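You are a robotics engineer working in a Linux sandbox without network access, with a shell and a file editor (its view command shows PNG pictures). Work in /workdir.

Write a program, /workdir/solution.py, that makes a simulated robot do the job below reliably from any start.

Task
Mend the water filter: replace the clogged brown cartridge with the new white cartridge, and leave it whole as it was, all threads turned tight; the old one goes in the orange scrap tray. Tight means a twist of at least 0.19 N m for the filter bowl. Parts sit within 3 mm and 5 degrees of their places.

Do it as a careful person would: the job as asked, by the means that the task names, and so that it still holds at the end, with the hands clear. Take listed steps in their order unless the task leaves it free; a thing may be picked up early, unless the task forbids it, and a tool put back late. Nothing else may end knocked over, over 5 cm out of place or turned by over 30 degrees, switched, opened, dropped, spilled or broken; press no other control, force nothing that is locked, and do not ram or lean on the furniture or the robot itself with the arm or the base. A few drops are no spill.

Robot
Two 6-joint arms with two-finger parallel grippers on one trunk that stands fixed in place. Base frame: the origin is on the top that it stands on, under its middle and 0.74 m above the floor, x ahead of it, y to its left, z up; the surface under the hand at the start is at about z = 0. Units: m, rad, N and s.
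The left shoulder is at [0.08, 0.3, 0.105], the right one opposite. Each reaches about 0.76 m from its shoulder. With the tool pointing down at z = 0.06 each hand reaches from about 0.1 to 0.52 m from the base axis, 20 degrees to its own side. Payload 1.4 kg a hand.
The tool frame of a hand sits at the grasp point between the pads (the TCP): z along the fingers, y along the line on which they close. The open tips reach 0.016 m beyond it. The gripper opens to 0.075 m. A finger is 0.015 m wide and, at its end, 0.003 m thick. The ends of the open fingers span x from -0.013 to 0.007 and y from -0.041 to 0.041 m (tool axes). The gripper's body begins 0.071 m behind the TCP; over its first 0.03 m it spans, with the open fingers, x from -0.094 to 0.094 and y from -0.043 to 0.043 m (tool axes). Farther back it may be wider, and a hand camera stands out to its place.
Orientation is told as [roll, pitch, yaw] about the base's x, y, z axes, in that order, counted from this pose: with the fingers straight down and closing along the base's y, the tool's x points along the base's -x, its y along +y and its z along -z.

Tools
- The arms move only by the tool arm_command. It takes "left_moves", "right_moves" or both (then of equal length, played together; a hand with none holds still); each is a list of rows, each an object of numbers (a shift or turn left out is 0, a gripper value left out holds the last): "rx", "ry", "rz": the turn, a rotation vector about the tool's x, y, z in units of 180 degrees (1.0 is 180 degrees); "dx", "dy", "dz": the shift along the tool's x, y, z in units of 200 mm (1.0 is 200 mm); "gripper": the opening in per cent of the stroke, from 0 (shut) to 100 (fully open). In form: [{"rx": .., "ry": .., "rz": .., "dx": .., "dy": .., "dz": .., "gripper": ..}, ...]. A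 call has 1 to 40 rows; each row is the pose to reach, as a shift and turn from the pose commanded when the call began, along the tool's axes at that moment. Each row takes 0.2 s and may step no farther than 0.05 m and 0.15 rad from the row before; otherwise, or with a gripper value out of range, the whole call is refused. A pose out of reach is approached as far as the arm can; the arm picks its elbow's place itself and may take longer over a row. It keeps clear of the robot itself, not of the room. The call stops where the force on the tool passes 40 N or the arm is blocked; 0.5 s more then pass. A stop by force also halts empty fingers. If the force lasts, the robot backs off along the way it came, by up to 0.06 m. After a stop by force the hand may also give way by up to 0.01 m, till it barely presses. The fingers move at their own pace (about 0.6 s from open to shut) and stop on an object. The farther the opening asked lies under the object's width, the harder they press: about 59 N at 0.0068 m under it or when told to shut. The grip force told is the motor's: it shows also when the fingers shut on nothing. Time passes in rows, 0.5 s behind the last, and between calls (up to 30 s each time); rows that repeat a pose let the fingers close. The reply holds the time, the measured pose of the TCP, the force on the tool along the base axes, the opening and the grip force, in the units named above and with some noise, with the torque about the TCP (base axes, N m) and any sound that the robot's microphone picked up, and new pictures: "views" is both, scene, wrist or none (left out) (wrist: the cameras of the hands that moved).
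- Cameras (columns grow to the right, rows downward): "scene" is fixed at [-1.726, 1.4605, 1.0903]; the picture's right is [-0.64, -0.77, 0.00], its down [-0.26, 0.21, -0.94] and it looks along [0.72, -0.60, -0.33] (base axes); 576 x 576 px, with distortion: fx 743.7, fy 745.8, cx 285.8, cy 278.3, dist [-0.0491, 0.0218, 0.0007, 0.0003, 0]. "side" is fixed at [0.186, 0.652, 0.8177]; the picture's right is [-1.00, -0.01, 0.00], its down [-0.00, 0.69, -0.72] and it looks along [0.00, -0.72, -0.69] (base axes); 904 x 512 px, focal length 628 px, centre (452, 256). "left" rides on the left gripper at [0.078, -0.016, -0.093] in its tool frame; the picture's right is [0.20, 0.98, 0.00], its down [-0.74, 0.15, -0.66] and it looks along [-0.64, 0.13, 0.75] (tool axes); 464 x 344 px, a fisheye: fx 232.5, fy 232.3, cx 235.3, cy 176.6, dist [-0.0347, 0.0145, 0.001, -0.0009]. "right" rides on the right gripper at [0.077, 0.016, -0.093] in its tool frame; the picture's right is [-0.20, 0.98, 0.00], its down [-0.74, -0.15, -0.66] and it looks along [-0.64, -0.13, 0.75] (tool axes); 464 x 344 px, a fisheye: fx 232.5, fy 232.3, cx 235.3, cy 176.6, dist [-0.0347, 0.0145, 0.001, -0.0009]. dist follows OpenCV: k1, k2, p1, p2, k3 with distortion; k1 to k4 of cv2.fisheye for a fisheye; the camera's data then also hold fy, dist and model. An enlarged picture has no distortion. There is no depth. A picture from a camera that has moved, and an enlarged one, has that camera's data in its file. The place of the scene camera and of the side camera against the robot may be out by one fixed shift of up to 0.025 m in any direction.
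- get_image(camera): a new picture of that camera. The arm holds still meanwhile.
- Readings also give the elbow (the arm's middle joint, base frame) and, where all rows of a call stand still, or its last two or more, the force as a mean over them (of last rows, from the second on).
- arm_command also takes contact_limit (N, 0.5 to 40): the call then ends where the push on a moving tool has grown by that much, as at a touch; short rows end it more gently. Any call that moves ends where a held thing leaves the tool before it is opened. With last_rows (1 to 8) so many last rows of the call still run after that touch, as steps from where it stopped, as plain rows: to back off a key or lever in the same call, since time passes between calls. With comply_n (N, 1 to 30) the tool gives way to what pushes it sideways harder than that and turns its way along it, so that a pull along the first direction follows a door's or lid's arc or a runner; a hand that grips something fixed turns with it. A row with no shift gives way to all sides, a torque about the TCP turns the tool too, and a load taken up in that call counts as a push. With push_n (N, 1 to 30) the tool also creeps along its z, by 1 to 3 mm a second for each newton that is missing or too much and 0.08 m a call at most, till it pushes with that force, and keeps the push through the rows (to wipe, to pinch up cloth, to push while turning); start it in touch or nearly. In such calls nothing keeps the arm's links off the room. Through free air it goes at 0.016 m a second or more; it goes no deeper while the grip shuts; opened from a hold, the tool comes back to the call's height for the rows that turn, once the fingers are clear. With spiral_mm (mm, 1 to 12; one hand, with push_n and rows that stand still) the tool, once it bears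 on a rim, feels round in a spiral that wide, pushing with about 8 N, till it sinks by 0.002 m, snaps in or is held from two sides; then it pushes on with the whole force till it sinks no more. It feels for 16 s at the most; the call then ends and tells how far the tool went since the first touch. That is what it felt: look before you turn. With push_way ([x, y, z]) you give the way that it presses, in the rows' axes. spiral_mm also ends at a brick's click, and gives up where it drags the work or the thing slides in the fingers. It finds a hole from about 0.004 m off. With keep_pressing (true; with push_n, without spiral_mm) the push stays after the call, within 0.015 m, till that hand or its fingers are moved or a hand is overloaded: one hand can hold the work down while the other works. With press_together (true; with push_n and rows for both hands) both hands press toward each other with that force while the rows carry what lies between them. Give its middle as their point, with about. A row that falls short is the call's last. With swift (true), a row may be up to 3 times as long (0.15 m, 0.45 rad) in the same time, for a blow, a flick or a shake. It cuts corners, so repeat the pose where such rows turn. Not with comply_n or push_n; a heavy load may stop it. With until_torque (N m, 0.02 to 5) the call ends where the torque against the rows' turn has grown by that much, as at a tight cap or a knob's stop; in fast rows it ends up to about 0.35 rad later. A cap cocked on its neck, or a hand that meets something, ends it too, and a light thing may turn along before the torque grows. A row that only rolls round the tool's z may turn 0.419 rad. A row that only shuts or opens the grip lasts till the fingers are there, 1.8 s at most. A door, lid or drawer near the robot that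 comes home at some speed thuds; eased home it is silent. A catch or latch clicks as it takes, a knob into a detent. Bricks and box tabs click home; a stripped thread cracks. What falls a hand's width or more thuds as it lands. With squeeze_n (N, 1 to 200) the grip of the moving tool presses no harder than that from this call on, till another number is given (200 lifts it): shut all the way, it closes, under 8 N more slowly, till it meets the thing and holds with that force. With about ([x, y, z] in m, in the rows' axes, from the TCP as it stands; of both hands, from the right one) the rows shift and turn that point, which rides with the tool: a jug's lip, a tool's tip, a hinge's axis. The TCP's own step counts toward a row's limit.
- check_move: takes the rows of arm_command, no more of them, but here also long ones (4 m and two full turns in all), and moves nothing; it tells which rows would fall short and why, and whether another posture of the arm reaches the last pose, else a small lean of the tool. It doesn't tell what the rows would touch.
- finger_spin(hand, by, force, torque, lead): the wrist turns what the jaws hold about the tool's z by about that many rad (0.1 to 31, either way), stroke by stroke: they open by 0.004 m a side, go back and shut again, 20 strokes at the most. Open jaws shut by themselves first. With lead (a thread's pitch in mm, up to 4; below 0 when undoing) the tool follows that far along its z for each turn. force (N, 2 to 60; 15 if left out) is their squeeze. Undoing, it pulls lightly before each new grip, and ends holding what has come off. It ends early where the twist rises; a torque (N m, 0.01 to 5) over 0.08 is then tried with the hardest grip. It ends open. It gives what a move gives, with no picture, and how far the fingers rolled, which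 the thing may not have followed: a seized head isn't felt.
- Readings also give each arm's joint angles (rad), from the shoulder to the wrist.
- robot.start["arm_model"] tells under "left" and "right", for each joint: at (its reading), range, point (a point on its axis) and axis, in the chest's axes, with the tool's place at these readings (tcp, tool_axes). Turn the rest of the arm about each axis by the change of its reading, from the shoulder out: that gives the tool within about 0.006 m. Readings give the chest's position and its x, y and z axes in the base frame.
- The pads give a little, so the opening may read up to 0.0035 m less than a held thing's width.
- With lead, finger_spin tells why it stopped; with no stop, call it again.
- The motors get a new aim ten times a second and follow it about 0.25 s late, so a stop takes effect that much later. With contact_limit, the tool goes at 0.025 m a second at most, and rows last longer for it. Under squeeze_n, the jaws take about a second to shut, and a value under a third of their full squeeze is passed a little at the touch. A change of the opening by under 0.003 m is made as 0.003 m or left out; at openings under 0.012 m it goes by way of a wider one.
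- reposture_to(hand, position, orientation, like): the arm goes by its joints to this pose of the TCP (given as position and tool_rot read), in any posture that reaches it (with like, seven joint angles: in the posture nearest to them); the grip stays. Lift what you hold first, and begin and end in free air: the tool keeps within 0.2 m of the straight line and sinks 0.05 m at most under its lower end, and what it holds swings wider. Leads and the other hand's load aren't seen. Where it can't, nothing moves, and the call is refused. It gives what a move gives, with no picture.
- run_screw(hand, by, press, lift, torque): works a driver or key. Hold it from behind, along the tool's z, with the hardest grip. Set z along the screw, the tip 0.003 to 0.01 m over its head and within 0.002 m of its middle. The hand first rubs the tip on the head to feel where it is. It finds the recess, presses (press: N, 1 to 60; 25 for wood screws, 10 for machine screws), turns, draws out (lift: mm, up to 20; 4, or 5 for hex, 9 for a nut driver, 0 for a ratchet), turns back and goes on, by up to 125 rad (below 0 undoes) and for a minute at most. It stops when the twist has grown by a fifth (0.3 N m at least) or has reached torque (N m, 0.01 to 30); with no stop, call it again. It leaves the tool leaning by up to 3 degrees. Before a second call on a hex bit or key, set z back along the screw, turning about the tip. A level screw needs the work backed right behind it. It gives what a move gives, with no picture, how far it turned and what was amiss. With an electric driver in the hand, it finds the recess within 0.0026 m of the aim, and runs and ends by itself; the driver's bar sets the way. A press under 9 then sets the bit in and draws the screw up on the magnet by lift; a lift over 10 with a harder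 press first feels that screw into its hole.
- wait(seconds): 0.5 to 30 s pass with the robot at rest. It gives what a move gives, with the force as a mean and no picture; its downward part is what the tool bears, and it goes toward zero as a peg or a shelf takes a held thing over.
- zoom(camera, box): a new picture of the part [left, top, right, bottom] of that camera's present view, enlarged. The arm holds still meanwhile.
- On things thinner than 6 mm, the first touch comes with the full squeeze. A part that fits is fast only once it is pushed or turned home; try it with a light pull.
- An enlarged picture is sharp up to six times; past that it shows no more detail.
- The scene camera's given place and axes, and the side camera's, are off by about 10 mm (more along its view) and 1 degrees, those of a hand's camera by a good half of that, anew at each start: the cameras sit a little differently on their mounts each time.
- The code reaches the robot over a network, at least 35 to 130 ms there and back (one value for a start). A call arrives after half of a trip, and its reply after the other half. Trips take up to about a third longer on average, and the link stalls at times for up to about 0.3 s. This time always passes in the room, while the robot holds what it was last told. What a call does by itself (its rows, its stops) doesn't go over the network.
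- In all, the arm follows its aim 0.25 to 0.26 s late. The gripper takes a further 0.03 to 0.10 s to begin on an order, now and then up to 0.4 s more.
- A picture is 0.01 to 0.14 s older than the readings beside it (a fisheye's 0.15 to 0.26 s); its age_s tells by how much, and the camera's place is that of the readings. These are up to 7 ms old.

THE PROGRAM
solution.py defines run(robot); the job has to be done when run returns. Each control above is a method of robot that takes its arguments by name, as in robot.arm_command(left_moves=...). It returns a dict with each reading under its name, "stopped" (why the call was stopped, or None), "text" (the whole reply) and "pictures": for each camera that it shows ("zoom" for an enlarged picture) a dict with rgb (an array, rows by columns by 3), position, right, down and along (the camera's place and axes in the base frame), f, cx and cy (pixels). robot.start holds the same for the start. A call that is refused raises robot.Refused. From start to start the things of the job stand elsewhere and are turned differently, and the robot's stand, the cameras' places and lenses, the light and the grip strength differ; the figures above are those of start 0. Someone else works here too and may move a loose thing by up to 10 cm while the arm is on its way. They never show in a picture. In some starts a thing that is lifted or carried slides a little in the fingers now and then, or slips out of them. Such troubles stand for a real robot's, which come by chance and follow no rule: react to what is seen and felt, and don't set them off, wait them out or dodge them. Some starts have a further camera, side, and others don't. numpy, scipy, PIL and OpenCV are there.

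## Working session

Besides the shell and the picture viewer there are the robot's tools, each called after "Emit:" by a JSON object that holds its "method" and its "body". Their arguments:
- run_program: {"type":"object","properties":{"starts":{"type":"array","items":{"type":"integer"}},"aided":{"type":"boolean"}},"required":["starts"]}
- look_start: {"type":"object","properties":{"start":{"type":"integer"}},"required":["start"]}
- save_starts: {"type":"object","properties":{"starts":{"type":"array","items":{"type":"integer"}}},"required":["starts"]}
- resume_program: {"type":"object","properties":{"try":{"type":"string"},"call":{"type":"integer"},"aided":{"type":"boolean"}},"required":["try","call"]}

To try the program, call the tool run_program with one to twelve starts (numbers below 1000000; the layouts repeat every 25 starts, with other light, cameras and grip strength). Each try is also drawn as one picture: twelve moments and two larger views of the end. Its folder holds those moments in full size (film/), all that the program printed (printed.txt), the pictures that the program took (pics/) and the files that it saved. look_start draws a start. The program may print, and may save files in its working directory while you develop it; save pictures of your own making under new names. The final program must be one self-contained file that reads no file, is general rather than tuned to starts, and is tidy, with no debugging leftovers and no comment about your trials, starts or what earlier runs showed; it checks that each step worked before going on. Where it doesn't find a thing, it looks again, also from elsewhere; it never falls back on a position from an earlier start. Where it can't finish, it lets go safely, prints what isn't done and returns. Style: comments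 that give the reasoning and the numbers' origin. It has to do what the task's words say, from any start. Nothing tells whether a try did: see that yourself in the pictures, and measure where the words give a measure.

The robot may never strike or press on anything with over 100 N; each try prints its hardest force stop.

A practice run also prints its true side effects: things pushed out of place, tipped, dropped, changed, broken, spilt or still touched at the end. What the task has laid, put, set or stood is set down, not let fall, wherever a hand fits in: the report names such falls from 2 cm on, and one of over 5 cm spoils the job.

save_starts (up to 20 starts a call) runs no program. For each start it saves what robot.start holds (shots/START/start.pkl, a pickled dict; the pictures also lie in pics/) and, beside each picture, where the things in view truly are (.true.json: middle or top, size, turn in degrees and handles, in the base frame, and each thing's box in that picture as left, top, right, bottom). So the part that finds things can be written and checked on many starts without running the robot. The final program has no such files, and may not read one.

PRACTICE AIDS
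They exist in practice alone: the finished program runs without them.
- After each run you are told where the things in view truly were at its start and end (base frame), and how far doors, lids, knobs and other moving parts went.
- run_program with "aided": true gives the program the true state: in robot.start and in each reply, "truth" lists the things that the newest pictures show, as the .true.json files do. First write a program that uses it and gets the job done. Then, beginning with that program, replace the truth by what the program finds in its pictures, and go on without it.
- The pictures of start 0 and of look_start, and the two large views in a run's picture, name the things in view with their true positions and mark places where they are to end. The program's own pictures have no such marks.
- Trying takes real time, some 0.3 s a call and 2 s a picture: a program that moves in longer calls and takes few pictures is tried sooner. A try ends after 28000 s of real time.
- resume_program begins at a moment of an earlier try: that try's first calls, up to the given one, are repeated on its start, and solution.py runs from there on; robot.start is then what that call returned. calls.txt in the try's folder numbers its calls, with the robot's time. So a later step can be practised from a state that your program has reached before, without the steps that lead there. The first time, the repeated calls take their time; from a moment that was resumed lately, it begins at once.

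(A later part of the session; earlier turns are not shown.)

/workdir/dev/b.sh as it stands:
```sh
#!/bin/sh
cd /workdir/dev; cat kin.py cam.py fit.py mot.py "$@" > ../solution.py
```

```bash
cd /workdir && ls && ls src dev runs && cat b.sh && cat src/p1.py src/p2.py
```

```text
b.sh
dev
pics
runs
shots
solution.py
src
start0
summ.py
dev:
b.sh
cam.py
e1.py
e2.py
e3.py
e4.py
e5.py
e6.py
e7.py
ex.py
fingers.npy
fit.py
jac.py
kin.py
lib.py
mont.py
mot.py
off.py
rz.py
sight.pkl
sight2.pkl
t1.py
t10.py
t11.py
t12.py
t13.py
t14.py
t15.py
t16.py
t17.py
t18.py
t19.py
t2.py
t20.py
t21.py
t22.py
t23.py
t24.py
t25.py
t26.py
t3.py
t4.py
t5.py
t6.py
t7.py
t8.py
t9.py

runs:
003_start19
003_start2
004_start0
005_start6
006_start6
007_start6
008_start6
009_start6
010_start6
011_start6
012_start6
013_start6
014_start0
014_start1
014_start14
014_start18
014_start2
014_start3
015_start0
015_start2
015_start3
016_start0
017_start0
017_start2
017_start3
018_start0
019_start0
020_start11
020_start16
020_start2
020_start3
020_start9
021_start0

src:
dev0.py
e1.py
e2.py
e3.py
p1.py
p2.py
p3.py
p4.py
p5.py
p6.py
p7.py
#!/bin/sh
cd /workdir/src; cat "$@" > ../solution.py
"""Mend the water filter: swap the clogged brown cartridge for the white one.

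From the bottom up the filter is: a base bolted to the table, the brown
cartridge, a mesh, the resin cartridge, a mesh, the carbon cartridge, the green
strainer, and over them all the screwed-on bowl. Each part has a spigot on top
and a socket below. A cartridge sits loose on its spigot; the meshes and the
strainer are push fits, so each comes up with the cartridge under it.

The arms' readings are a centimetre out, and the spigots allow about 2 mm. So
the readings only steer short moves: before every grasp and every fit the hand's
own camera measures the parts against the fingers and against each other.

Units are m, rad and N. A pose is a pair (position, rotation matrix).
"""
import itertools
from collections import namedtuple

import cv2
import numpy as np
from scipy.sparse.csgraph import dijkstra
from scipy.spatial import ConvexHull
from scipy.spatial.distance import cdist
from scipy.spatial.transform import Rotation


class Trouble(Exception):
    """A step did not work out."""


# ---------------------------------------------------------------- geometry

UP = np.array([0.0, 0.0, 1.0])
LEVEL = np.eye(3)
DOWN = np.diag([-1.0, 1.0, -1.0])  # the tool's axes with the fingers straight down
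DEG = np.pi / 180
norm = np.linalg.norm


def rot(vector):
    vector = np.asarray(vector, float)
    return Rotation.from_rotvec(vector.reshape(-1, 3)).as_matrix().reshape(vector.shape + (3,))


def rotvec(R):
    return Rotation.from_matrix(R).as_rotvec()


def yawed(angle):
    return rot(np.multiply.outer(angle, UP))


def heading(angle):
    return np.stack([np.cos(angle), np.sin(angle), 0 * angle], -1)


def bearing(vector):
    return np.arctan2(vector[..., 1], vector[..., 0])


def leaning(yaw, tilt):
    """The tool with its fingers tilted from straight down toward the heading yaw."""
    return yawed(yaw) @ rot(np.multiply.outer(tilt, [0, -1, 0])) @ DOWN


def swing(a, b):
    """The shortest rotation vector that turns the unit vector a into b."""
    axis = np.cross(a, b)
    return axis * np.arctan2(norm(axis), a @ b) / (norm(axis) + 1e-12)


def compose(a, b):
    """Pose b, given in the axes of pose a (or of many poses a), in the outer axes."""
    return a[0] + a[1] @ b[0], a[1] @ b[1]


def inverse(a):
    return -a[1].T @ a[0], a[1].T


def shifted(pose, by):
    return pose[0] + by, pose[1]


def backed(pose, distance):
    """The tool drawn back along its fingers."""
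    return pose[0] - distance * pose[1][..., 2], pose[1]


def circle(radius, z, n=12):
    return radius * heading(np.arange(n) * 2 * np.pi / n) + z * UP


def between(a, b, n):
    """n poses in even steps from a to b, without a itself."""
    turn = rotvec(b[1] @ a[1].T)
    return [(a[0] + (b[0] - a[0]) * k / n, rot(turn * k / n) @ a[1]) for k in range(1, n + 1)]


# -------------------------------------------------------------- kinematics
# Lengths and joint ranges are those of robot.start["arm_model"].

UPPER_ARM, FOREARM, ELBOW_KINK = 0.264, 0.2522, 0.2403
SHOULDER_OUT, SHOULDER_UP, WRIST_LINK = 0.02, 0.105, 0.074
WRIST = np.array([-0.044, 0.0, -0.167])  # where the last two axes cross, in tool axes
JOINT_LOW = np.array([-2.58, -1.53, 0.04, -1.53, -1.53, -2.05])
JOINT_HIGH = np.array([2.58, 2.05, 3.05, 1.53, 1.53, 2.05])


def solve_arm(foot, p, R):
    """Joint angles for tool poses, how far they are inside their ranges, and the arm's corners."""
    wrist = p + R @ WRIST
    azimuth = bearing(wrist - foot)
    out, across = heading(azimuth), heading(azimuth + np.pi / 2)
    x, z = R[..., 0], R[..., 2]
    pitch = np.arctan2((z * out).sum(-1), z[..., 2]) % (2 * np.pi)
    side = np.arcsin(np.clip((z * across).sum(-1), -1, 1))
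    link = np.sin(pitch)[..., None] * out + np.cos(pitch)[..., None] * UP
    back = np.cross(across, link)
    roll = np.arctan2((np.cross(back, x) * z).sum(-1), (back * x).sum(-1))
    shoulder, knuckle = foot + SHOULDER_OUT * out + SHOULDER_UP * UP, wrist - WRIST_LINK * link
    span = knuckle - shoulder
    length = norm(span, axis=-1)
    bend = np.arccos(np.clip((length**2 - UPPER_ARM**2 - FOREARM**2) / (2 * UPPER_ARM * FOREARM), -1, 1))
    lift = np.arctan2((span * out).sum(-1), span[..., 2]) - np.arctan2(
        FOREARM * np.sin(bend), UPPER_ARM + FOREARM * np.cos(bend))
    q = np.stack([azimuth, lift, bend + ELBOW_KINK, pitch - lift - bend - ELBOW_KINK, side, roll], -1)
    # A stretched elbow or a wrist over the foot's axis needs wide swings for small steps.
    room = np.minimum.reduce([np.minimum(q - JOINT_LOW, JOINT_HIGH - q).min(-1), 5 * (0.515 - length),
                              10 * (((wrist - foot) * out).sum(-1) - 0.05)])
    elbow = shoulder + UPPER_ARM * (np.sin(lift)[..., None] * out + np.cos(lift)[..., None] * UP)
    return q, room, (shoulder, elbow, knuckle, wrist, back)


def tool_at(foot, q):
    """The tool's poses at these joint angles."""
    azimuth, lift, bend, wrist_pitch, side, roll = np.moveaxis(q, -1, 0)[..., None]
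    out, across = heading(azimuth[..., 0]), heading(azimuth[..., 0] + np.pi / 2)
    upper, fore, link = (np.sin(angle) * out + np.cos(angle) * UP
                         for angle in (lift, lift + bend - ELBOW_KINK, lift + bend + wrist_pitch))
    wrist = foot + SHOULDER_OUT * out + SHOULDER_UP * UP + UPPER_ARM * upper + FOREARM * fore + WRIST_LINK * link
    z, back = np.cos(side) * link + np.sin(side) * across, np.cross(across, link)
    x = np.cos(roll) * back + np.sin(roll) * np.cross(z, back)
    R = np.stack([x, np.cross(z, x), z], -1)
    return wrist - R @ WRIST, R


# --------------------------------------------------------------- obstacles
# An obstacle is a function that gives each point's distance from it.

def post(centre, radius, top):
    def distance(X):
        out, over = norm(X[..., :2] - centre[:2], axis=-1) - radius, X[..., 2] - top
        return np.hypot(np.maximum(out, 0), np.maximum(over, 0)) + np.minimum(np.maximum(out, over), 0)
    return distance


def convex(pose, faces):
    """A body bounded by faces (normal, offset) in its own axes."""
    normals = np.array([n for n, _ in faces], float)
    offsets = np.array([d for _, d in faces])
    return lambda X: ((X - pose[0]) @ pose[1] @ normals.T - offsets).max(-1)


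def block(pose, half_x, half_y, top):
    def distance(X):
        local = (X - pose[0]) @ pose[1]
        beyond = np.concatenate([abs(local[..., :2]), local[..., 2:]], -1) - [half_x, half_y, top]
        return norm(np.maximum(beyond, 0), axis=-1) + np.minimum(beyond.max(-1), 0)
    return distance


def rod(a, b, radius):
    def distance(X):
        along = ((X - a) * (b - a)).sum(-1) / ((b - a)**2).sum(-1)
        return norm(X - a - np.clip(along, 0, 1)[..., None] * (b - a), axis=-1) - radius
    return distance


def balls(centres, radii):
    return lambda X: (cdist(X.reshape(-1, 3), centres) - radii).min(-1).reshape(X.shape[:-1])


def fixtures():
    """The table and the robot's own mast, which leans back from a round foot at the origin."""
    return {"table": lambda X: X[..., 2],
            "mast foot": post(np.zeros(3), 0.048, 0.085),
            "mast": rod(np.array([0, 0, 0.06]), np.array([-0.085, 0, 0.6]), 0.025)}


# The hand as balls (x, y, z, radius) in tool axes, sized from pictures of it and from
# the robot's description. A finger's y counts from its inner face.
FINGER_BALLS = np.array([[1, 2, 10, 7], [-6, 4, -8, 12], [-22, 6, -24, 12], [0, 10, -32, 14],
                         [-42, 12, -46, 17], [-2, 15, -55, 18], [-70, 12, -66, 15]]) / 1000
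PALM_BALLS = np.array([[x, y, -89, 18] for x in (-78, -44, -10) for y in (-32, 0, 32)]
                      + [[-44, 0, -125, 36], [30, 0, -100, 12], [55, 0, -100, 12]]) / 1000
CAMERA_BALL = np.array([0.083, 0.016, -0.099, 0.019])  # on the right hand; mirrored on the left


# -------------------------------------------------------------------- arms

FULL_OPENING = 0.075
DRAG = np.array([0.13, 0.16, 0.13, 0.5, 0.45, 0.5]) * DEG  # two thirds of the lag that friction gives each joint
LEVER = np.array([0.3, 0.3, 0.3, 0.24, 0.17, 0.12])  # about how far the hand moves per radian of each joint


def camera_pose(picture):
    axes = np.transpose([picture[name] for name in ("right", "down", "along")])
    return np.array(picture["position"], float), Rotation.from_matrix(axes).as_matrix()


class Arm:
    """One arm: its readings, its shape, and moves that check their own outcome."""

    def __init__(self, robot, side, room):
        self.robot, self.side, self.room = robot, side, room
        self.mirror = np.array([1, 1 if side == "right" else -1, 1])
        self.foot = np.array(robot.start["arm_model"][side]["point"][0]) * [1, 1, 0]
        self.other = None
        self.held = None  # the pile in the fingers, with its pose in tool axes
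        self.hold = self.stance = None  # how it was taken, and how the tool was read to lean then
        self.rest = self.look_pose(-55, 0)
        self.table_tint = None
        self.note(robot.start)
        # The camera's pose in tool axes, as the robot gives it and as measured.
        self.given_camera = self.camera = compose(inverse(self.pose), camera_pose(robot.start["pictures"][side]))
        self.aim = self.pose  # the commanded pose; the soft joints rest a few mm off it

    def note(self, reply):
        def read(name):
            return np.array(reply[f"{self.side}_{name}"], float)
        self.pose = read("position"), Rotation.from_euler("xyz", read("tool_rot")).as_matrix() @ DOWN
        self.force, self.torque, self.gap = read("ft_force"), read("torque"), float(read("finger_gap"))

    def azimuth(self, point):
        return bearing(point - self.foot)

    def body(self, p, R, opening=None):
        """Balls that cover the arm at these poses: 13 for the links, then palm, fingers and load.

        With an opening, the hand is taken to be empty and that far open.
        """
        _, room, (shoulder, elbow, knuckle, wrist, back) = solve_arm(self.foot, p, R)
        links = [shoulder + (elbow - shoulder) * t for t in np.linspace(0, 1, 6)]
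        links += [elbow + (knuckle - elbow) * t for t in np.linspace(0.2, 1, 5)] + [wrist, wrist - 0.06 * back]
        radii = [0.05] + [0.035] * 4 + [0.045] + [0.03] * 4 + [0.04, 0.036, 0.036]
        finger = FINGER_BALLS + [0, (opening or self.gap) / 2, 0, 0]
        hand = np.vstack([PALM_BALLS, CAMERA_BALL * [*self.mirror, 1], finger, finger * [1, -1, 1, 1]]
                         + ([self.held.balls()] if self.held and not opening else []))
        centres = p[..., None, :] + hand[:, :3] @ np.swapaxes(R, -1, -2)
        return np.concatenate([np.stack(links, -2), centres], -2), np.r_[radii, hand[:, 3]], room

    def clearance(self, p, R, target=None, opening=None):
        """Least distance from anything at each pose; the end of a joint's range counts as near.

        With a target, the poses are those of some later work on it: the hand may meet
        it, the fingers may come near the table, and the other arm will be at rest.
        """
        centres, radii, room = self.body(p, R, opening)
        hand, fingers = 13, 14 + len(PALM_BALLS)
        other = self.other.body(*self.other.rest, FULL_OPENING) if target else self.other.body(*self.other.pose)
        obstacles = {**self.room, "arm": balls(*other[:2]), "its foot": post(self.other.foot, 0.05, 0.1)}
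        least = 0.5 * (room - 0.03)
        for key, distance in obstacles.items():
            part = slice(1, hand if key is target else fingers if target and key == "table" else None)
            least = np.minimum(least, (distance(centres[..., part, :]) - radii[part]).min(-1))
        for own in (post(self.foot, 0.05, 0.14), rod(centres[..., :1, :], centres[..., 5:6, :], 0.036)):
            least = np.minimum(least, (own(centres[..., hand:, :]) - radii[hand:]).min(-1))
        return least

    def look_pose(self, inward, roll, reach=0.26):
        """A pose high over everything: the leaflet is 0.265 m tall, and z = 0.33 needs this much tilt."""
        azimuth, roll = np.array([inward, roll]) * self.mirror[1] * DEG
        return self.foot + reach * heading(azimuth) + 0.33 * UP, leaning(azimuth, 52 * DEG) @ yawed(roll)

    def rows(self, poses, gripper=None):
        rows, last = [], np.zeros(3)
        for pose in poses:
            shift, turn = compose(inverse(self.aim), pose)
            turn = rotvec(turn)
            # Past half a turn the vector has to go on growing, or the wrist would go back the other way.
            last = min(turn, turn * (1 - 2 * np.pi / (norm(turn) + 1e-9)), key=lambda v: norm(v - last) + 1e-6 * norm(v))
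            row = dict(zip(("dx", "dy", "dz", "rx", "ry", "rz"), np.r_[shift / 0.2, last / np.pi].tolist()))
            rows.append(row if gripper is None else dict(row, gripper=gripper))
        return rows

    def play(self, poses, gripper=None, **options):
        return play({self: poses}, gripper, **options)

    def reaches(self, poses):
        """Asks the robot, since a row that it can't reach falls short without a word."""
        picks = np.unique(np.linspace(0, len(poses) - 1, min(len(poses), 40)).astype(int))
        reply = self.robot.check_move(**{self.side + "_moves": self.rows([poses[k] for k in picks])})
        return "every row is in reach" in reply["text"]

    def line(self, pose, step=0.02, start=None):
        start = start or self.aim
        size = max(norm(pose[0] - start[0]), 0.2 * norm(rotvec(pose[1] @ start[1].T)))
        return between(start, pose, max(1, int(np.ceil(size / step))))

    def joints(self, pose):
        return solve_arm(self.foot, *pose)[0]

    def nudge(self, pose, step=0.01, **options):
        """A short move in free air that allows for friction, so that the reading ends on pose."""
        now, goal = self.joints(self.pose), self.joints(pose)
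        lag = self.joints(self.aim) - now
        sag = np.clip(lag - np.clip(lag, -DRAG, DRAG), -3 * DRAG, 3 * DRAG)
        aim = tool_at(self.foot, goal + sag + np.clip(lag + 3 * (goal - now), -DRAG, DRAG))
        return self.play(self.line(aim, step) + [aim], **options)

    def glide(self, pose, step=0.01, **options):
        """Like nudge, where a stop means that something is in the way."""
        stopped = self.nudge(pose, step, **options)
        if stopped:
            raise Trouble(f"the {self.side} hand was stopped: {stopped}")

    def grip(self, opening, squeeze=200):
        self.play([self.aim], float(np.clip(opening / FULL_OPENING, 0, 1) * 100), squeeze_n=squeeze)

    def route(self, goal, upright, seed):
        """Poses from here to goal, along a roadmap of straight moves of the joints that favours open space.

        With upright the load leans by no more than 20 degrees on the way.
        """
        rng, count = np.random.default_rng(seed), 500 * (seed + 1)
        ends = np.array([self.joints(self.aim), self.joints(goal)])
        plumb = self.aim[1].T @ UP
        azimuth = rng.uniform(ends[:, 0].min() - 0.5, ends[:, 0].max() + 0.5, count)
        p = self.foot + rng.uniform(0.14, 0.38, (count, 1)) * heading(azimuth) + rng.uniform(0.1, 0.38, (count, 1)) * UP
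        yaw = azimuth + rng.normal(0, 0.8, count)
        if upright:
            R = yawed(yaw - bearing(self.aim[1][:, 1]) + np.pi / 2) @ self.aim[1]
        else:
            R = leaning(yaw, rng.uniform(0, 90 * DEG, count)) @ yawed(rng.normal(0, 0.6, count))
        spread = solve_arm(self.foot, p, R)[0][self.clearance(p, R) > 0.025][:60 * (seed + 1)]
        near = np.repeat(ends, 80, 0) + rng.normal(size=(160, 6)) * rng.uniform(0.05, 0.3, (160, 1))

        def clearance(q):
            p, R = tool_at(self.foot, q)
            return np.where(upright & (R[:, 2] @ plumb < np.cos(20 * DEG)), -1, self.clearance(p, R))

        def toll(clear):
            return 1 + (np.maximum(0.05 - clear, 0) / 0.012)**2

        near = near[np.argsort(-clearance(near).reshape(2, 80))[:, :12] + [[0], [80]]].reshape(-1, 6)
        nodes = np.vstack([ends, near, spread])
        least = min(0.012, clearance(ends).min() - 0.002)
        length = norm((nodes[:, None] - nodes) * LEVER, axis=-1) + 1e-6
        cost, checked = length + 0.03, set()  # what a move costs at least, until it has been checked
        while True:
            total, previous = dijkstra(np.where(np.isfinite(cost), cost, 0), indices=1, return_predecessors=True)
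            if not np.isfinite(total[0]):
                return None
            chain = [0]
            while chain[-1] != 1:
                chain.append(previous[chain[-1]])
            unchecked = [move for move in zip(chain, chain[1:]) if move not in checked]
            if not unchecked:
                break
            for i, j in unchecked:
                clear = clearance(np.linspace(nodes[i], nodes[j], int(length[i, j] / 0.015) + 2))
                cost[i, j] = cost[j, i] = (0.03 + length[i, j] * toll(clear).mean()) if clear.min() > least else np.inf
                checked |= {(i, j), (j, i)}
        q = np.vstack([np.linspace(nodes[i], nodes[j], int(length[i, j] / 0.004) + 2)[1:] for i, j in zip(chain, chain[1:])])
        poses = [self.aim]
        for pose in zip(*tool_at(self.foot, q)):
            if len(self.line(pose, 0.022, poses[-1])) > 1:
                poses.append(pose)
        return poses[1:] + self.line(goal, 0.022, poses[-1])

    def travel(self, goal):
        upright = bool(self.held) and CARBON in self.held.parts  # it stands loose on the mesh below it
        for seed in range(3):
            poses = self.route(goal, upright, seed)
            if poses and self.reaches(poses):
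                stopped = self.play(poses + [goal])
                if stopped:
                    raise Trouble(f"the {self.side} arm was stopped on its way: {stopped}")
                return
        raise Trouble(f"the {self.side} arm finds no clear way")


def play(moves, gripper=None, **options):
    """Plays lists of poses on one or both arms. Returns why the robot stopped early, or None."""
    count = max(len(poses) for poses in moves.values())
    for first in range(0, count, 40):
        picks = range(first, min(first + 40, count))
        parts = {arm: [poses[min(k, len(poses) - 1)] for k in picks] for arm, poses in moves.items()}
        robot = next(iter(moves)).robot
        reply = robot.arm_command(**{arm.side + "_moves": arm.rows(poses, gripper) for arm, poses in parts.items()},
                                  **options)
        for arm, poses in parts.items():
            arm.note(reply)
            arm.other.note(reply)
            arm.aim = arm.pose if reply["stopped"] else poses[-1]
        if reply["stopped"]:
            return reply["stopped"]
    return None


def rise(arm):
    """Poses from the start up to looking height, before anything is known of the table.

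    The hand tilts late, unless its reach asks for it sooner, and its camera keeps over one
    spot. So it sweeps little space that it didn't fill at the start.
    """
    p, R = arm.aim
    azimuth, camera = arm.azimuth(p), CAMERA_BALL[:3] * [1, 0, 1]
    poses, spot = [arm.aim], p + R @ camera
    for z in np.linspace(p[2], 0.33, 16)[1:]:
        tilts = np.linspace(np.interp(z, [0.17, 0.33], [0, 50]), 60, 40) * DEG
        turned = rot(-np.outer(tilts, heading(azimuth + np.pi / 2))) @ R
        places = (spot - turned @ camera) * [1, 1, 0] + z * UP
        k = np.argmax(solve_arm(arm.foot, places, turned)[1] > 0.06)
        poses += arm.line((places[k], turned[k]), 0.025, poses[-1])
    return poses[1:]
```

```bash
cd /workdir && cat src/p3.py src/p4.py
```

```text
# ------------------------------------------------------------------ shapes

class Shape:
    """The outline of a thing about its own z axis.

    Drums (radius, bottom, top) hide what is behind them. Rings (radius, z), the two
    flanks of walls (radius, bottom, top) and straight lines (from, to) show as edges.
    """

    def __init__(self, drums=(), rings=(), walls=(), lines=()):
        self.drums, self.rings, self.walls, self.lines = map(list, (drums, rings, walls, lines))

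    def __add__(self, other):
        return Shape(self.drums + other.drums, self.rings + other.rings,
                     self.walls + other.walls, self.lines + other.lines)

    def raised(self, by):
        return Shape([(r, a + by, b + by) for r, a, b in self.drums], [(r, z + by) for r, z in self.rings],
                     [(r, a + by, b + by) for r, a, b in self.walls],
                     [(a + by * UP, b + by * UP) for a, b in self.lines])

    def edges(self, eye, step):
        """Points about step apart on the edges that show from eye, and the edges' directions there."""
        points, tangents, lines = [], [], list(self.lines)
        for radius, z in self.rings:
            ring = circle(radius, z, int(2 * np.pi * radius / step) + 6)
            points.append(ring)
            tangents.append(np.cross(UP, ring) / radius)
        for radius, bottom, top in self.walls:
            flank = np.arccos(min(radius / norm(eye[:2]), 1))
            for side in radius * heading(bearing(eye) + np.array([flank, -flank])):
                lines.append((side + bottom * UP, side + top * UP))
        for a, b in lines:
            n = int(norm(b - a) / step) + 1
            points.append(a + np.outer((np.arange(n) + 0.5) / n, b - a))
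            tangents.append(np.tile((b - a) / norm(b - a), (n, 1)))
        points, tangents = np.vstack(points), np.vstack(tangents)
        shown = ~self.hides(points, eye)
        return points[shown], tangents[shown]

    def hides(self, points, eye):
        way, hidden = eye - points + 1e-9, np.zeros(len(points), bool)
        a, b, c = ((u[:, :2] * v[:, :2]).sum(1) for u, v in ((way, way), (points, way), (points, points)))
        for radius, bottom, top in self.drums:  # shrunk a little, so as not to hide its own edges
            root = np.sqrt(np.maximum(b * b - a * (c - (radius - 2e-4)**2), 0))
            caps = np.sort([(bottom + 1e-4 - points[:, 2]) / way[:, 2], (top - 1e-4 - points[:, 2]) / way[:, 2]], 0)
            hidden |= np.minimum((root - b) / a, caps[1]).clip(None, 1) > np.maximum((-root - b) / a, caps[0]).clip(0)
        return hidden


def drum(radius, bottom, top):
    return Shape([(radius, bottom, top)], [(radius, bottom), (radius, top)], [(radius, bottom, top)])


def polygon(corners, closed=True):
    corners = np.array(corners, float)
    return Shape(lines=list(zip(corners, np.roll(corners, -1, 0)))[:None if closed else -1])


def rectangle(half_x, half_y, z):
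    return np.array([[half_x, half_y, z], [-half_x, half_y, z], [-half_x, -half_y, z], [half_x, -half_y, z]])


# The right hand at full opening (x, y, z in mm, tool axes; the left is its mirror image), measured
# from its camera's pictures: the finger edges that always show, and the corners of a finger and the palm.
FINGER_EDGES = np.array([
    [(5, 37.7, 16), (-3, 37.3, 14.5)], [(5, -38.3, 15.6), (-3, -37.6, 14.3)],
    [(-5.1, 36.9, 13), (-44.9, 39, -36.1)], [(-5, -37.2, 13), (-45.1, -38.1, -36)],
    [(5.9, 40.3, 15), (8.2, 43.9, -11.9)], [(6.2, -40.7, 15), (8, -43.5, -12)],
    [(7.5, 45, -14), (-4.9, 68, -41.5)], [(7.3, -44.9, -14), (-3, -69.7, -40.7)]]) / 1000
FINGER_CORNERS = np.array([(7, 36.5, 17), (-4, 36.5, 16), (7, 42, 17), (-57, 37.5, -48), (15, 37.5, -66),
                           (-4, 71, -41), (-12, 74, -50), (8, 62, -70), (-60, 58, -70)]) / 1000
PALM_CORNERS = np.array(list(itertools.product((-96, 8), (-62, 62), (-68, -110)))) / 1000


# ------------------------------------------------------------------- views

Sight = namedtuple("Sight", "pose match length")  # match: the share of the edges, that long in all, that fit


class View:
    """A hand camera's picture, placed by the arm's readings and the camera's measured mount."""

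    def __init__(self, arm, picture):
        self.arm, self.rgb = arm, picture["rgb"]
        self.tool = compose(camera_pose(picture), inverse(arm.given_camera))
        self.eye, self.axes = compose(self.tool, arm.camera)
        self.focal = np.array([picture["f"], picture.get("fy", picture["f"])])
        self.centre, self.lens = np.array([picture["cx"], picture["cy"]]), np.r_[1, picture["dist"][:4]]
        finger = FINGER_CORNERS - [0, (FULL_OPENING - arm.gap) / 2, 0]
        self.hand = [ConvexHull(corners).equations for corners in (finger, finger * [1, -1, 1], PALM_CORNERS)]
        self.screens = []  # (shape, pose) of whatever else stands in the way
        # Logarithms make edges and colours the same in light and shade. Colour edges count double.
        logs = np.log(self.rgb.astype(np.float32) + 25)
        self.soft = cv2.GaussianBlur(2 * logs - logs.mean(2, keepdims=True), (0, 0), 0.8)

    def project(self, X):
        local = (X - self.eye) @ self.axes
        off = norm(local[..., :2], axis=-1) + 1e-12
        angle = np.arctan2(off, local[..., 2])
        bent = angle * np.polyval(self.lens[::-1], np.minimum(angle**2, 2.5))
        return local[..., :2] * (bent / off)[..., None] * self.focal + self.centre

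    def shows(self, X):
        """Which points are inside the picture, whose corners past 1.09 rad are black, and not hidden."""
        pixels = self.project(X)
        shown = ((pixels > 4) & (pixels < np.array(self.rgb.shape[1::-1]) - 5)).all(-1)
        shown &= norm((pixels - self.centre) / self.focal, axis=-1) < 1.07
        eye, local = ((Y - self.tool[0]) @ self.tool[1] for Y in (self.eye, X))
        for faces in self.hand:
            rate = (local - eye) @ faces[:, :3].T
            crossing = -(faces[:, :3] @ eye + faces[:, 3]) / (rate + 1e-12)
            shown &= np.where(rate < 0, crossing, 0).max(-1) > np.where(rate < 0, 1, crossing).min(-1).clip(None, 1)
        for shape, (p, R) in self.screens:
            shown &= ~shape.hides((X - p) @ R, (self.eye - p) @ R)
        return shown

    def outline(self, shape, pose, pivot, step):
        """The shape's edges in the picture: pixels, normals, weights, and how they answer to its motion."""
        p, R = pose
        points, tangents = shape.edges((self.eye - p) @ R, step)
        X = p + points @ R.T
        shown = self.shows(X)
        X, tangents = X[shown], tangents[shown] @ R.T
        pixels = self.project(X)
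        slopes = np.stack([(self.project(X + 1e-4 * axis) - pixels) / 1e-4 for axis in LEVEL], 2)
        along = np.einsum("nij,nj->ni", slopes, tangents)
        normals = along[:, ::-1] * [1, -1] / norm(along, axis=1)[:, None]
        across = np.einsum("ni,nij->nj", normals, slopes)
        weights = norm(along, axis=1) / norm(across, axis=1)  # an edge seen end-on counts for little
        return pixels, normals, weights, np.hstack([across, np.cross(X - p - R @ pivot, across)])

    def contrast(self, pixels, normals, reach):
        """Edge strength across each point, out to reach pixels either way."""
        lines = pixels[:, None] + np.arange(-reach - 1, reach + 2)[:, None] * normals[:, None]
        total = 0
        for aside in (-2.5, -0.8, 0.8, 2.5):  # averaging along the edge mutes grain and speckle
            at = (lines + aside * (normals[:, ::-1] * [1, -1])[:, None]).astype(np.float32)
            total = total + cv2.remap(self.soft, at, None, cv2.INTER_LINEAR, borderMode=cv2.BORDER_REPLICATE)
        return norm(total[:, 2:] - total[:, :-2], axis=2) / 8

    def fit(self, shape, pose, spread, pivot=np.zeros(3), step=0.003):
        """Lays the shape on the picture's edges.

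        The columns of spread are the likely errors of pose: a shift of pivot and a turn about it.
        """
        rng, moved, size = np.random.default_rng(0), np.zeros(spread.shape[1]), spread.shape[1]
        for stage, scale in enumerate((1, 0.3, 0, 0, 0, 0)):
            pixels, normals, weights, slopes = self.outline(shape, pose, pivot, step if scale else step / 2)
            if len(pixels) < 15:
                return Sight(pose, 0.0, 0.0)
            slopes, each = slopes @ spread, np.arange(len(pixels))
            if scale:  # a random search over the whole spread, on edges that are blurred less and less
                scatter = scale * np.sqrt((slopes**2).sum(1).mean())
                reach = int(3.2 * scatter) + 5
                edges = self.contrast(pixels, normals, reach)
                edges /= edges + 0.05
                trials = rng.normal(size=(4000, size)) * scale
                for turn in range(7):
                    blur = max(1, scatter / 6 * 0.6**turn)
                    ridge = cv2.GaussianBlur(edges, (0, 1), blur) - cv2.GaussianBlur(edges, (0, 1), 3 * blur + 2)
                    ridge = np.pad(ridge / (ridge.std() + 1e-9), ((0, 0), (1, 1)))
                    at = np.rint(trials @ slopes.T).astype(int).clip(-reach - 1, reach + 1) + reach + 1
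                    score = ridge[each, at] @ weights / weights.sum() - 0.015 * ((trials + moved)**2).sum(1)
                    best = trials[np.argsort(-score)[:40]]
                    jitter = rng.normal(size=(1000, size)) * rng.uniform(0.08, 0.4, (1000, 1)) * scale * 0.65**turn
                    trials = np.vstack([best, np.repeat(best, 25, 0) + jitter])
                change = best[0]
            else:  # then least squares on the nearest edge, with strays weighted down
                reach = max(3, 7 - stage)
                edges, steps = self.contrast(pixels, normals, reach), np.arange(-reach, reach + 1)
                k = np.argmax(edges * np.exp(-0.5 * (steps / reach)**2), 1).clip(1, 2 * reach - 1)
                before, peak, after = (edges[each, k + d] for d in (-1, 0, 1))
                found = (peak >= np.maximum(before, after)) * weights * peak**2 / (peak**2 + 0.03**2)
                offsets = steps[k] + (0.5 * (before - after) / np.minimum(before - 2 * peak + after, -1e-6)).clip(-1, 1)
                change = np.zeros(size)
                for _ in range(5):
                    weighted = slopes.T * found / (1 + (offsets - slopes @ change)**2)**2 / 4
                    change = np.linalg.solve(weighted @ slopes + np.eye(size), weighted @ offsets - moved)
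            moved, motion = moved + change, spread @ change
            R = rot(motion[3:]) @ pose[1]
            pose = pose[0] + motion[:3] + (pose[1] - R) @ pivot, R
        match = found @ (abs(offsets - slopes @ change) < 1.2) / weights.sum()
        return Sight(pose, float(match), float(weights.sum() * step / 2))


def likely(shift, turn, axes=LEVEL):
    """A spread for View.fit from standard errors along and about the given axes."""
    return np.kron(np.eye(2), axes) * np.r_[np.broadcast_to(shift, 3), np.broadcast_to(turn, 3)]


def measure_mount(arm, picture):
    """The camera sits about 5 mm and 0.6 degrees off its given place; its own fingers show which way."""
    view = View(arm, picture)
    view.hand = []
    fingers = Shape(lines=FINGER_EDGES * arm.mirror)
    seen = view.fit(fingers, view.tool, likely(0.005, 0.01), arm.camera[0], 0.002)
    if seen.match > 0.75:
        arm.camera = compose(inverse(seen.pose), (view.eye, view.axes))
    return seen.match > 0.75


# ------------------------------------------------------------------ things
# Sizes are measured from pictures. A thing's z starts at its underside.
# Each thing has a shape for View.fit, a pattern of (colour, points, weight) for scan,
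# and a body for the arms to keep clear of.

Part = namedtuple("Part", "name radius height colour")
BASE = Part("base", 0.04, 0.042, "blue")
BROWN = Part("brown cartridge", 0.026, 0.025, "orange")
WHITE = Part("white cartridge", 0.026, 0.025, "white")
LOWER_MESH = Part("lower mesh", 0.0275, 0.01, "grey")
RESIN = Part("resin cartridge", 0.026, 0.025, "orange")
UPPER_MESH = Part("upper mesh", 0.0275, 0.01, "grey")
CARBON = Part("carbon cartridge", 0.026, 0.025, "grey")
STRAINER = Part("strainer", 0.0275, 0.0105, "green")
BOWL = Part("bowl", 0.034, 0.1455, "blue")
UPPER_PARTS = [RESIN, UPPER_MESH, CARBON, STRAINER]
CLOGGED = [BASE, BROWN, LOWER_MESH, *UPPER_PARTS, BOWL]
MENDED = [BASE, WHITE, LOWER_MESH, *UPPER_PARTS, BOWL]

SPIGOT = 0.007  # its height; it is 0.016 wide, with a 0.002 chamfer
BOWL_SEAT = 0.0345  # the tight bowl's rim over the table
BOWL_CAP = 0.1275  # the cap's top over the rim; the eight-sided knob stands on it
PITCH = 0.002


def outline_of(part):
    if part is BASE:
        neck = Shape([(0.03, 0.032, 0.04)], [(0.038, 0.034)])
        return polygon(rectangle(0.084, 0.0525, 0.006)) + drum(0.04, 0.006, 0.032) + neck
    if part is BOWL:  # clear between its blue collar and cap
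        return Shape([(0.034, 0, 0.012), (0.034, 0.1225, BOWL_CAP - 0.002), (0.017, BOWL_CAP, part.height)],
                     [(0.034, 0.012), (0.034, 0.1225), (0.032, BOWL_CAP)], [(0.034, 0.012, 0.1225)])
    return drum(part.radius, 0, part.height)


def border(half_x, half_y, z):
    corners = rectangle(half_x, half_y, z)
    return np.linspace(corners, np.roll(corners, -1, 0), 4, endpoint=False).reshape(-1, 3)


class Pile:
    """Parts that stand on one another: on the base, on the table or in a hand."""
    step, least_match = 0.003, 0.5

    def __init__(self, parts, pose=None):
        self.parts, self.pose = list(parts), pose

    name = property(lambda self: "filter" if BASE in self.parts else self.parts[0].name)
    turns = property(lambda self: np.arange(0, 180 if BASE in self.parts else 1, 15) * DEG)
    reach = property(lambda self: 0.085 if BASE in self.parts else max(part.radius for part in self.parts))
    top = property(lambda self: self.level(self.parts[-1]) + self.parts[-1].height)
    pivot = property(lambda self: self.top / 2 * UP)

    def level(self, part):
        if part is BOWL:
            return BOWL_SEAT if BASE in self.parts else 0.0
        return sum(below.height for below in self.parts[:self.parts.index(part)])

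    def shape(self):
        shape = sum((outline_of(part).raised(self.level(part)) for part in self.parts), Shape())
        if BOWL not in self.parts:
            return shape + Shape([(0.008, 0, 0.006)], [(0.004, SPIGOT)], [(0.008, 0, 0.005)]).raised(self.top)
        if BASE not in self.parts:
            return shape + Shape(rings=[(0.034, 0)], walls=[(0.034, 0, 0.012)])
        inside = Shape([(0.0275, BASE.height, 0.147)])  # seen through the bowl, its edges are too faint
        return outline_of(BASE) + outline_of(BOWL).raised(BOWL_SEAT) + inside

    def pattern(self):
        lid = self.parts[-1]
        top = circle(0.024, self.top - 0.02) if lid is BOWL else circle(0.017, self.top)
        if BASE in self.parts:
            return [(lid.colour, top, 0.4), ("blue", circle(0.032, 0.03), 0.2),
                    ("wood", border(0.07, 0.04, 0.006), -0.2), ("wood", border(0.1, 0.068, 0), 0.2)]
        return [(lid.colour, top, 0.6), ("wood", circle(self.reach + 0.017, min(self.top / 2, 0.012), 16), 0.4)]

    def body(self):
        centre = self.pose[0]
        pieces = [post(centre, 0.034, self.top - 0.018), post(centre, 0.018, self.top)] if BOWL in self.parts else [
            post(centre, 0.028, self.top), post(centre, 0.008, self.top + SPIGOT)]
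        if BASE in self.parts:  # with its two pipe stubs and its plate
            pieces += [post(centre, 0.04, 0.034), block(self.pose, 0.067, 0.012, 0.032),
                       block(self.pose, 0.084, 0.0525, 0.008)]
        return lambda X: np.minimum.reduce([piece(X) for piece in pieces])

    def balls(self):
        """The pile as an arm's load."""
        levels = np.linspace(0.005, self.top - 0.003, int(self.top / 0.035) + 2)
        centres = np.vstack([circle(self.reach - 0.006, z, 8) for z in levels])
        return np.c_[self.pose[0] + centres @ self.pose[1].T, np.full(len(centres), 0.009)]


class Tray:
    name, pose, step, least_match = "scrap tray", None, 0.003, 0.7
    turns, reach, floor, top = np.arange(0, 180, 10) * DEG, 0.08, 0.004, 0.028
    pivot = top * UP

    def shape(self):
        return polygon(rectangle(0.065, 0.055, self.top))

    def pattern(self):
        inside = np.vstack([border(0.056, 0.046, self.top), circle(0.025, self.top, 6)])
        return [("orange", inside, 0.6), ("orange", border(0.076, 0.066, self.top), -0.4)]

    def body(self):
        return block(self.pose, 0.065, 0.055, self.top)


class Leaflet:
    """The instructions, a leaning board that is only in the way."""
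    name, pose, step, least_match = "leaflet", None, 0.008, 0.75
    turns, pivot, reach = np.arange(0, 360, 8) * DEG, 0.1 * UP, 0.09
    corners = np.array([[-0.21, 0.028, 0.265], [-0.21, -0.097, 0], [0.21, -0.097, 0], [0.21, 0.028, 0.265]])

    def shape(self):
        return polygon(self.corners, closed=False)  # its top edge is lost against the wall

    def pattern(self):
        sides = np.linspace(self.corners[1:3], self.corners[::3], 9)[1:8:2] * [0.9, 1, 1]
        face = np.linspace(sides[:, 0], sides[:, 1], 9).reshape(-1, 3).round(4)
        around = np.vstack([np.linspace([-0.2, -0.115, 0], [0.2, -0.115, 0], 9), rectangle(0.235, 0.015, 0) - [0, 0.085, 0]])
        return [("print", face, 0.6), ("wood", around, 0.4)]

    def body(self):
        """A wedge, grown by 0.015 since it is only seen from afar."""
        front = np.array([0, -0.265, 0.125]) / 0.293
        back = np.array([0, 0.265, 0.069]) / 0.274
        faces = [(front, 0.088), (back, 0.094), ((1, 0, 0), 0.21), ((-1, 0, 0), 0.21), (UP, 0.265), ((0, -1, 0), 0.097)]
        return convex(self.pose, [(normal, offset + 0.015) for normal, offset in faces])
```

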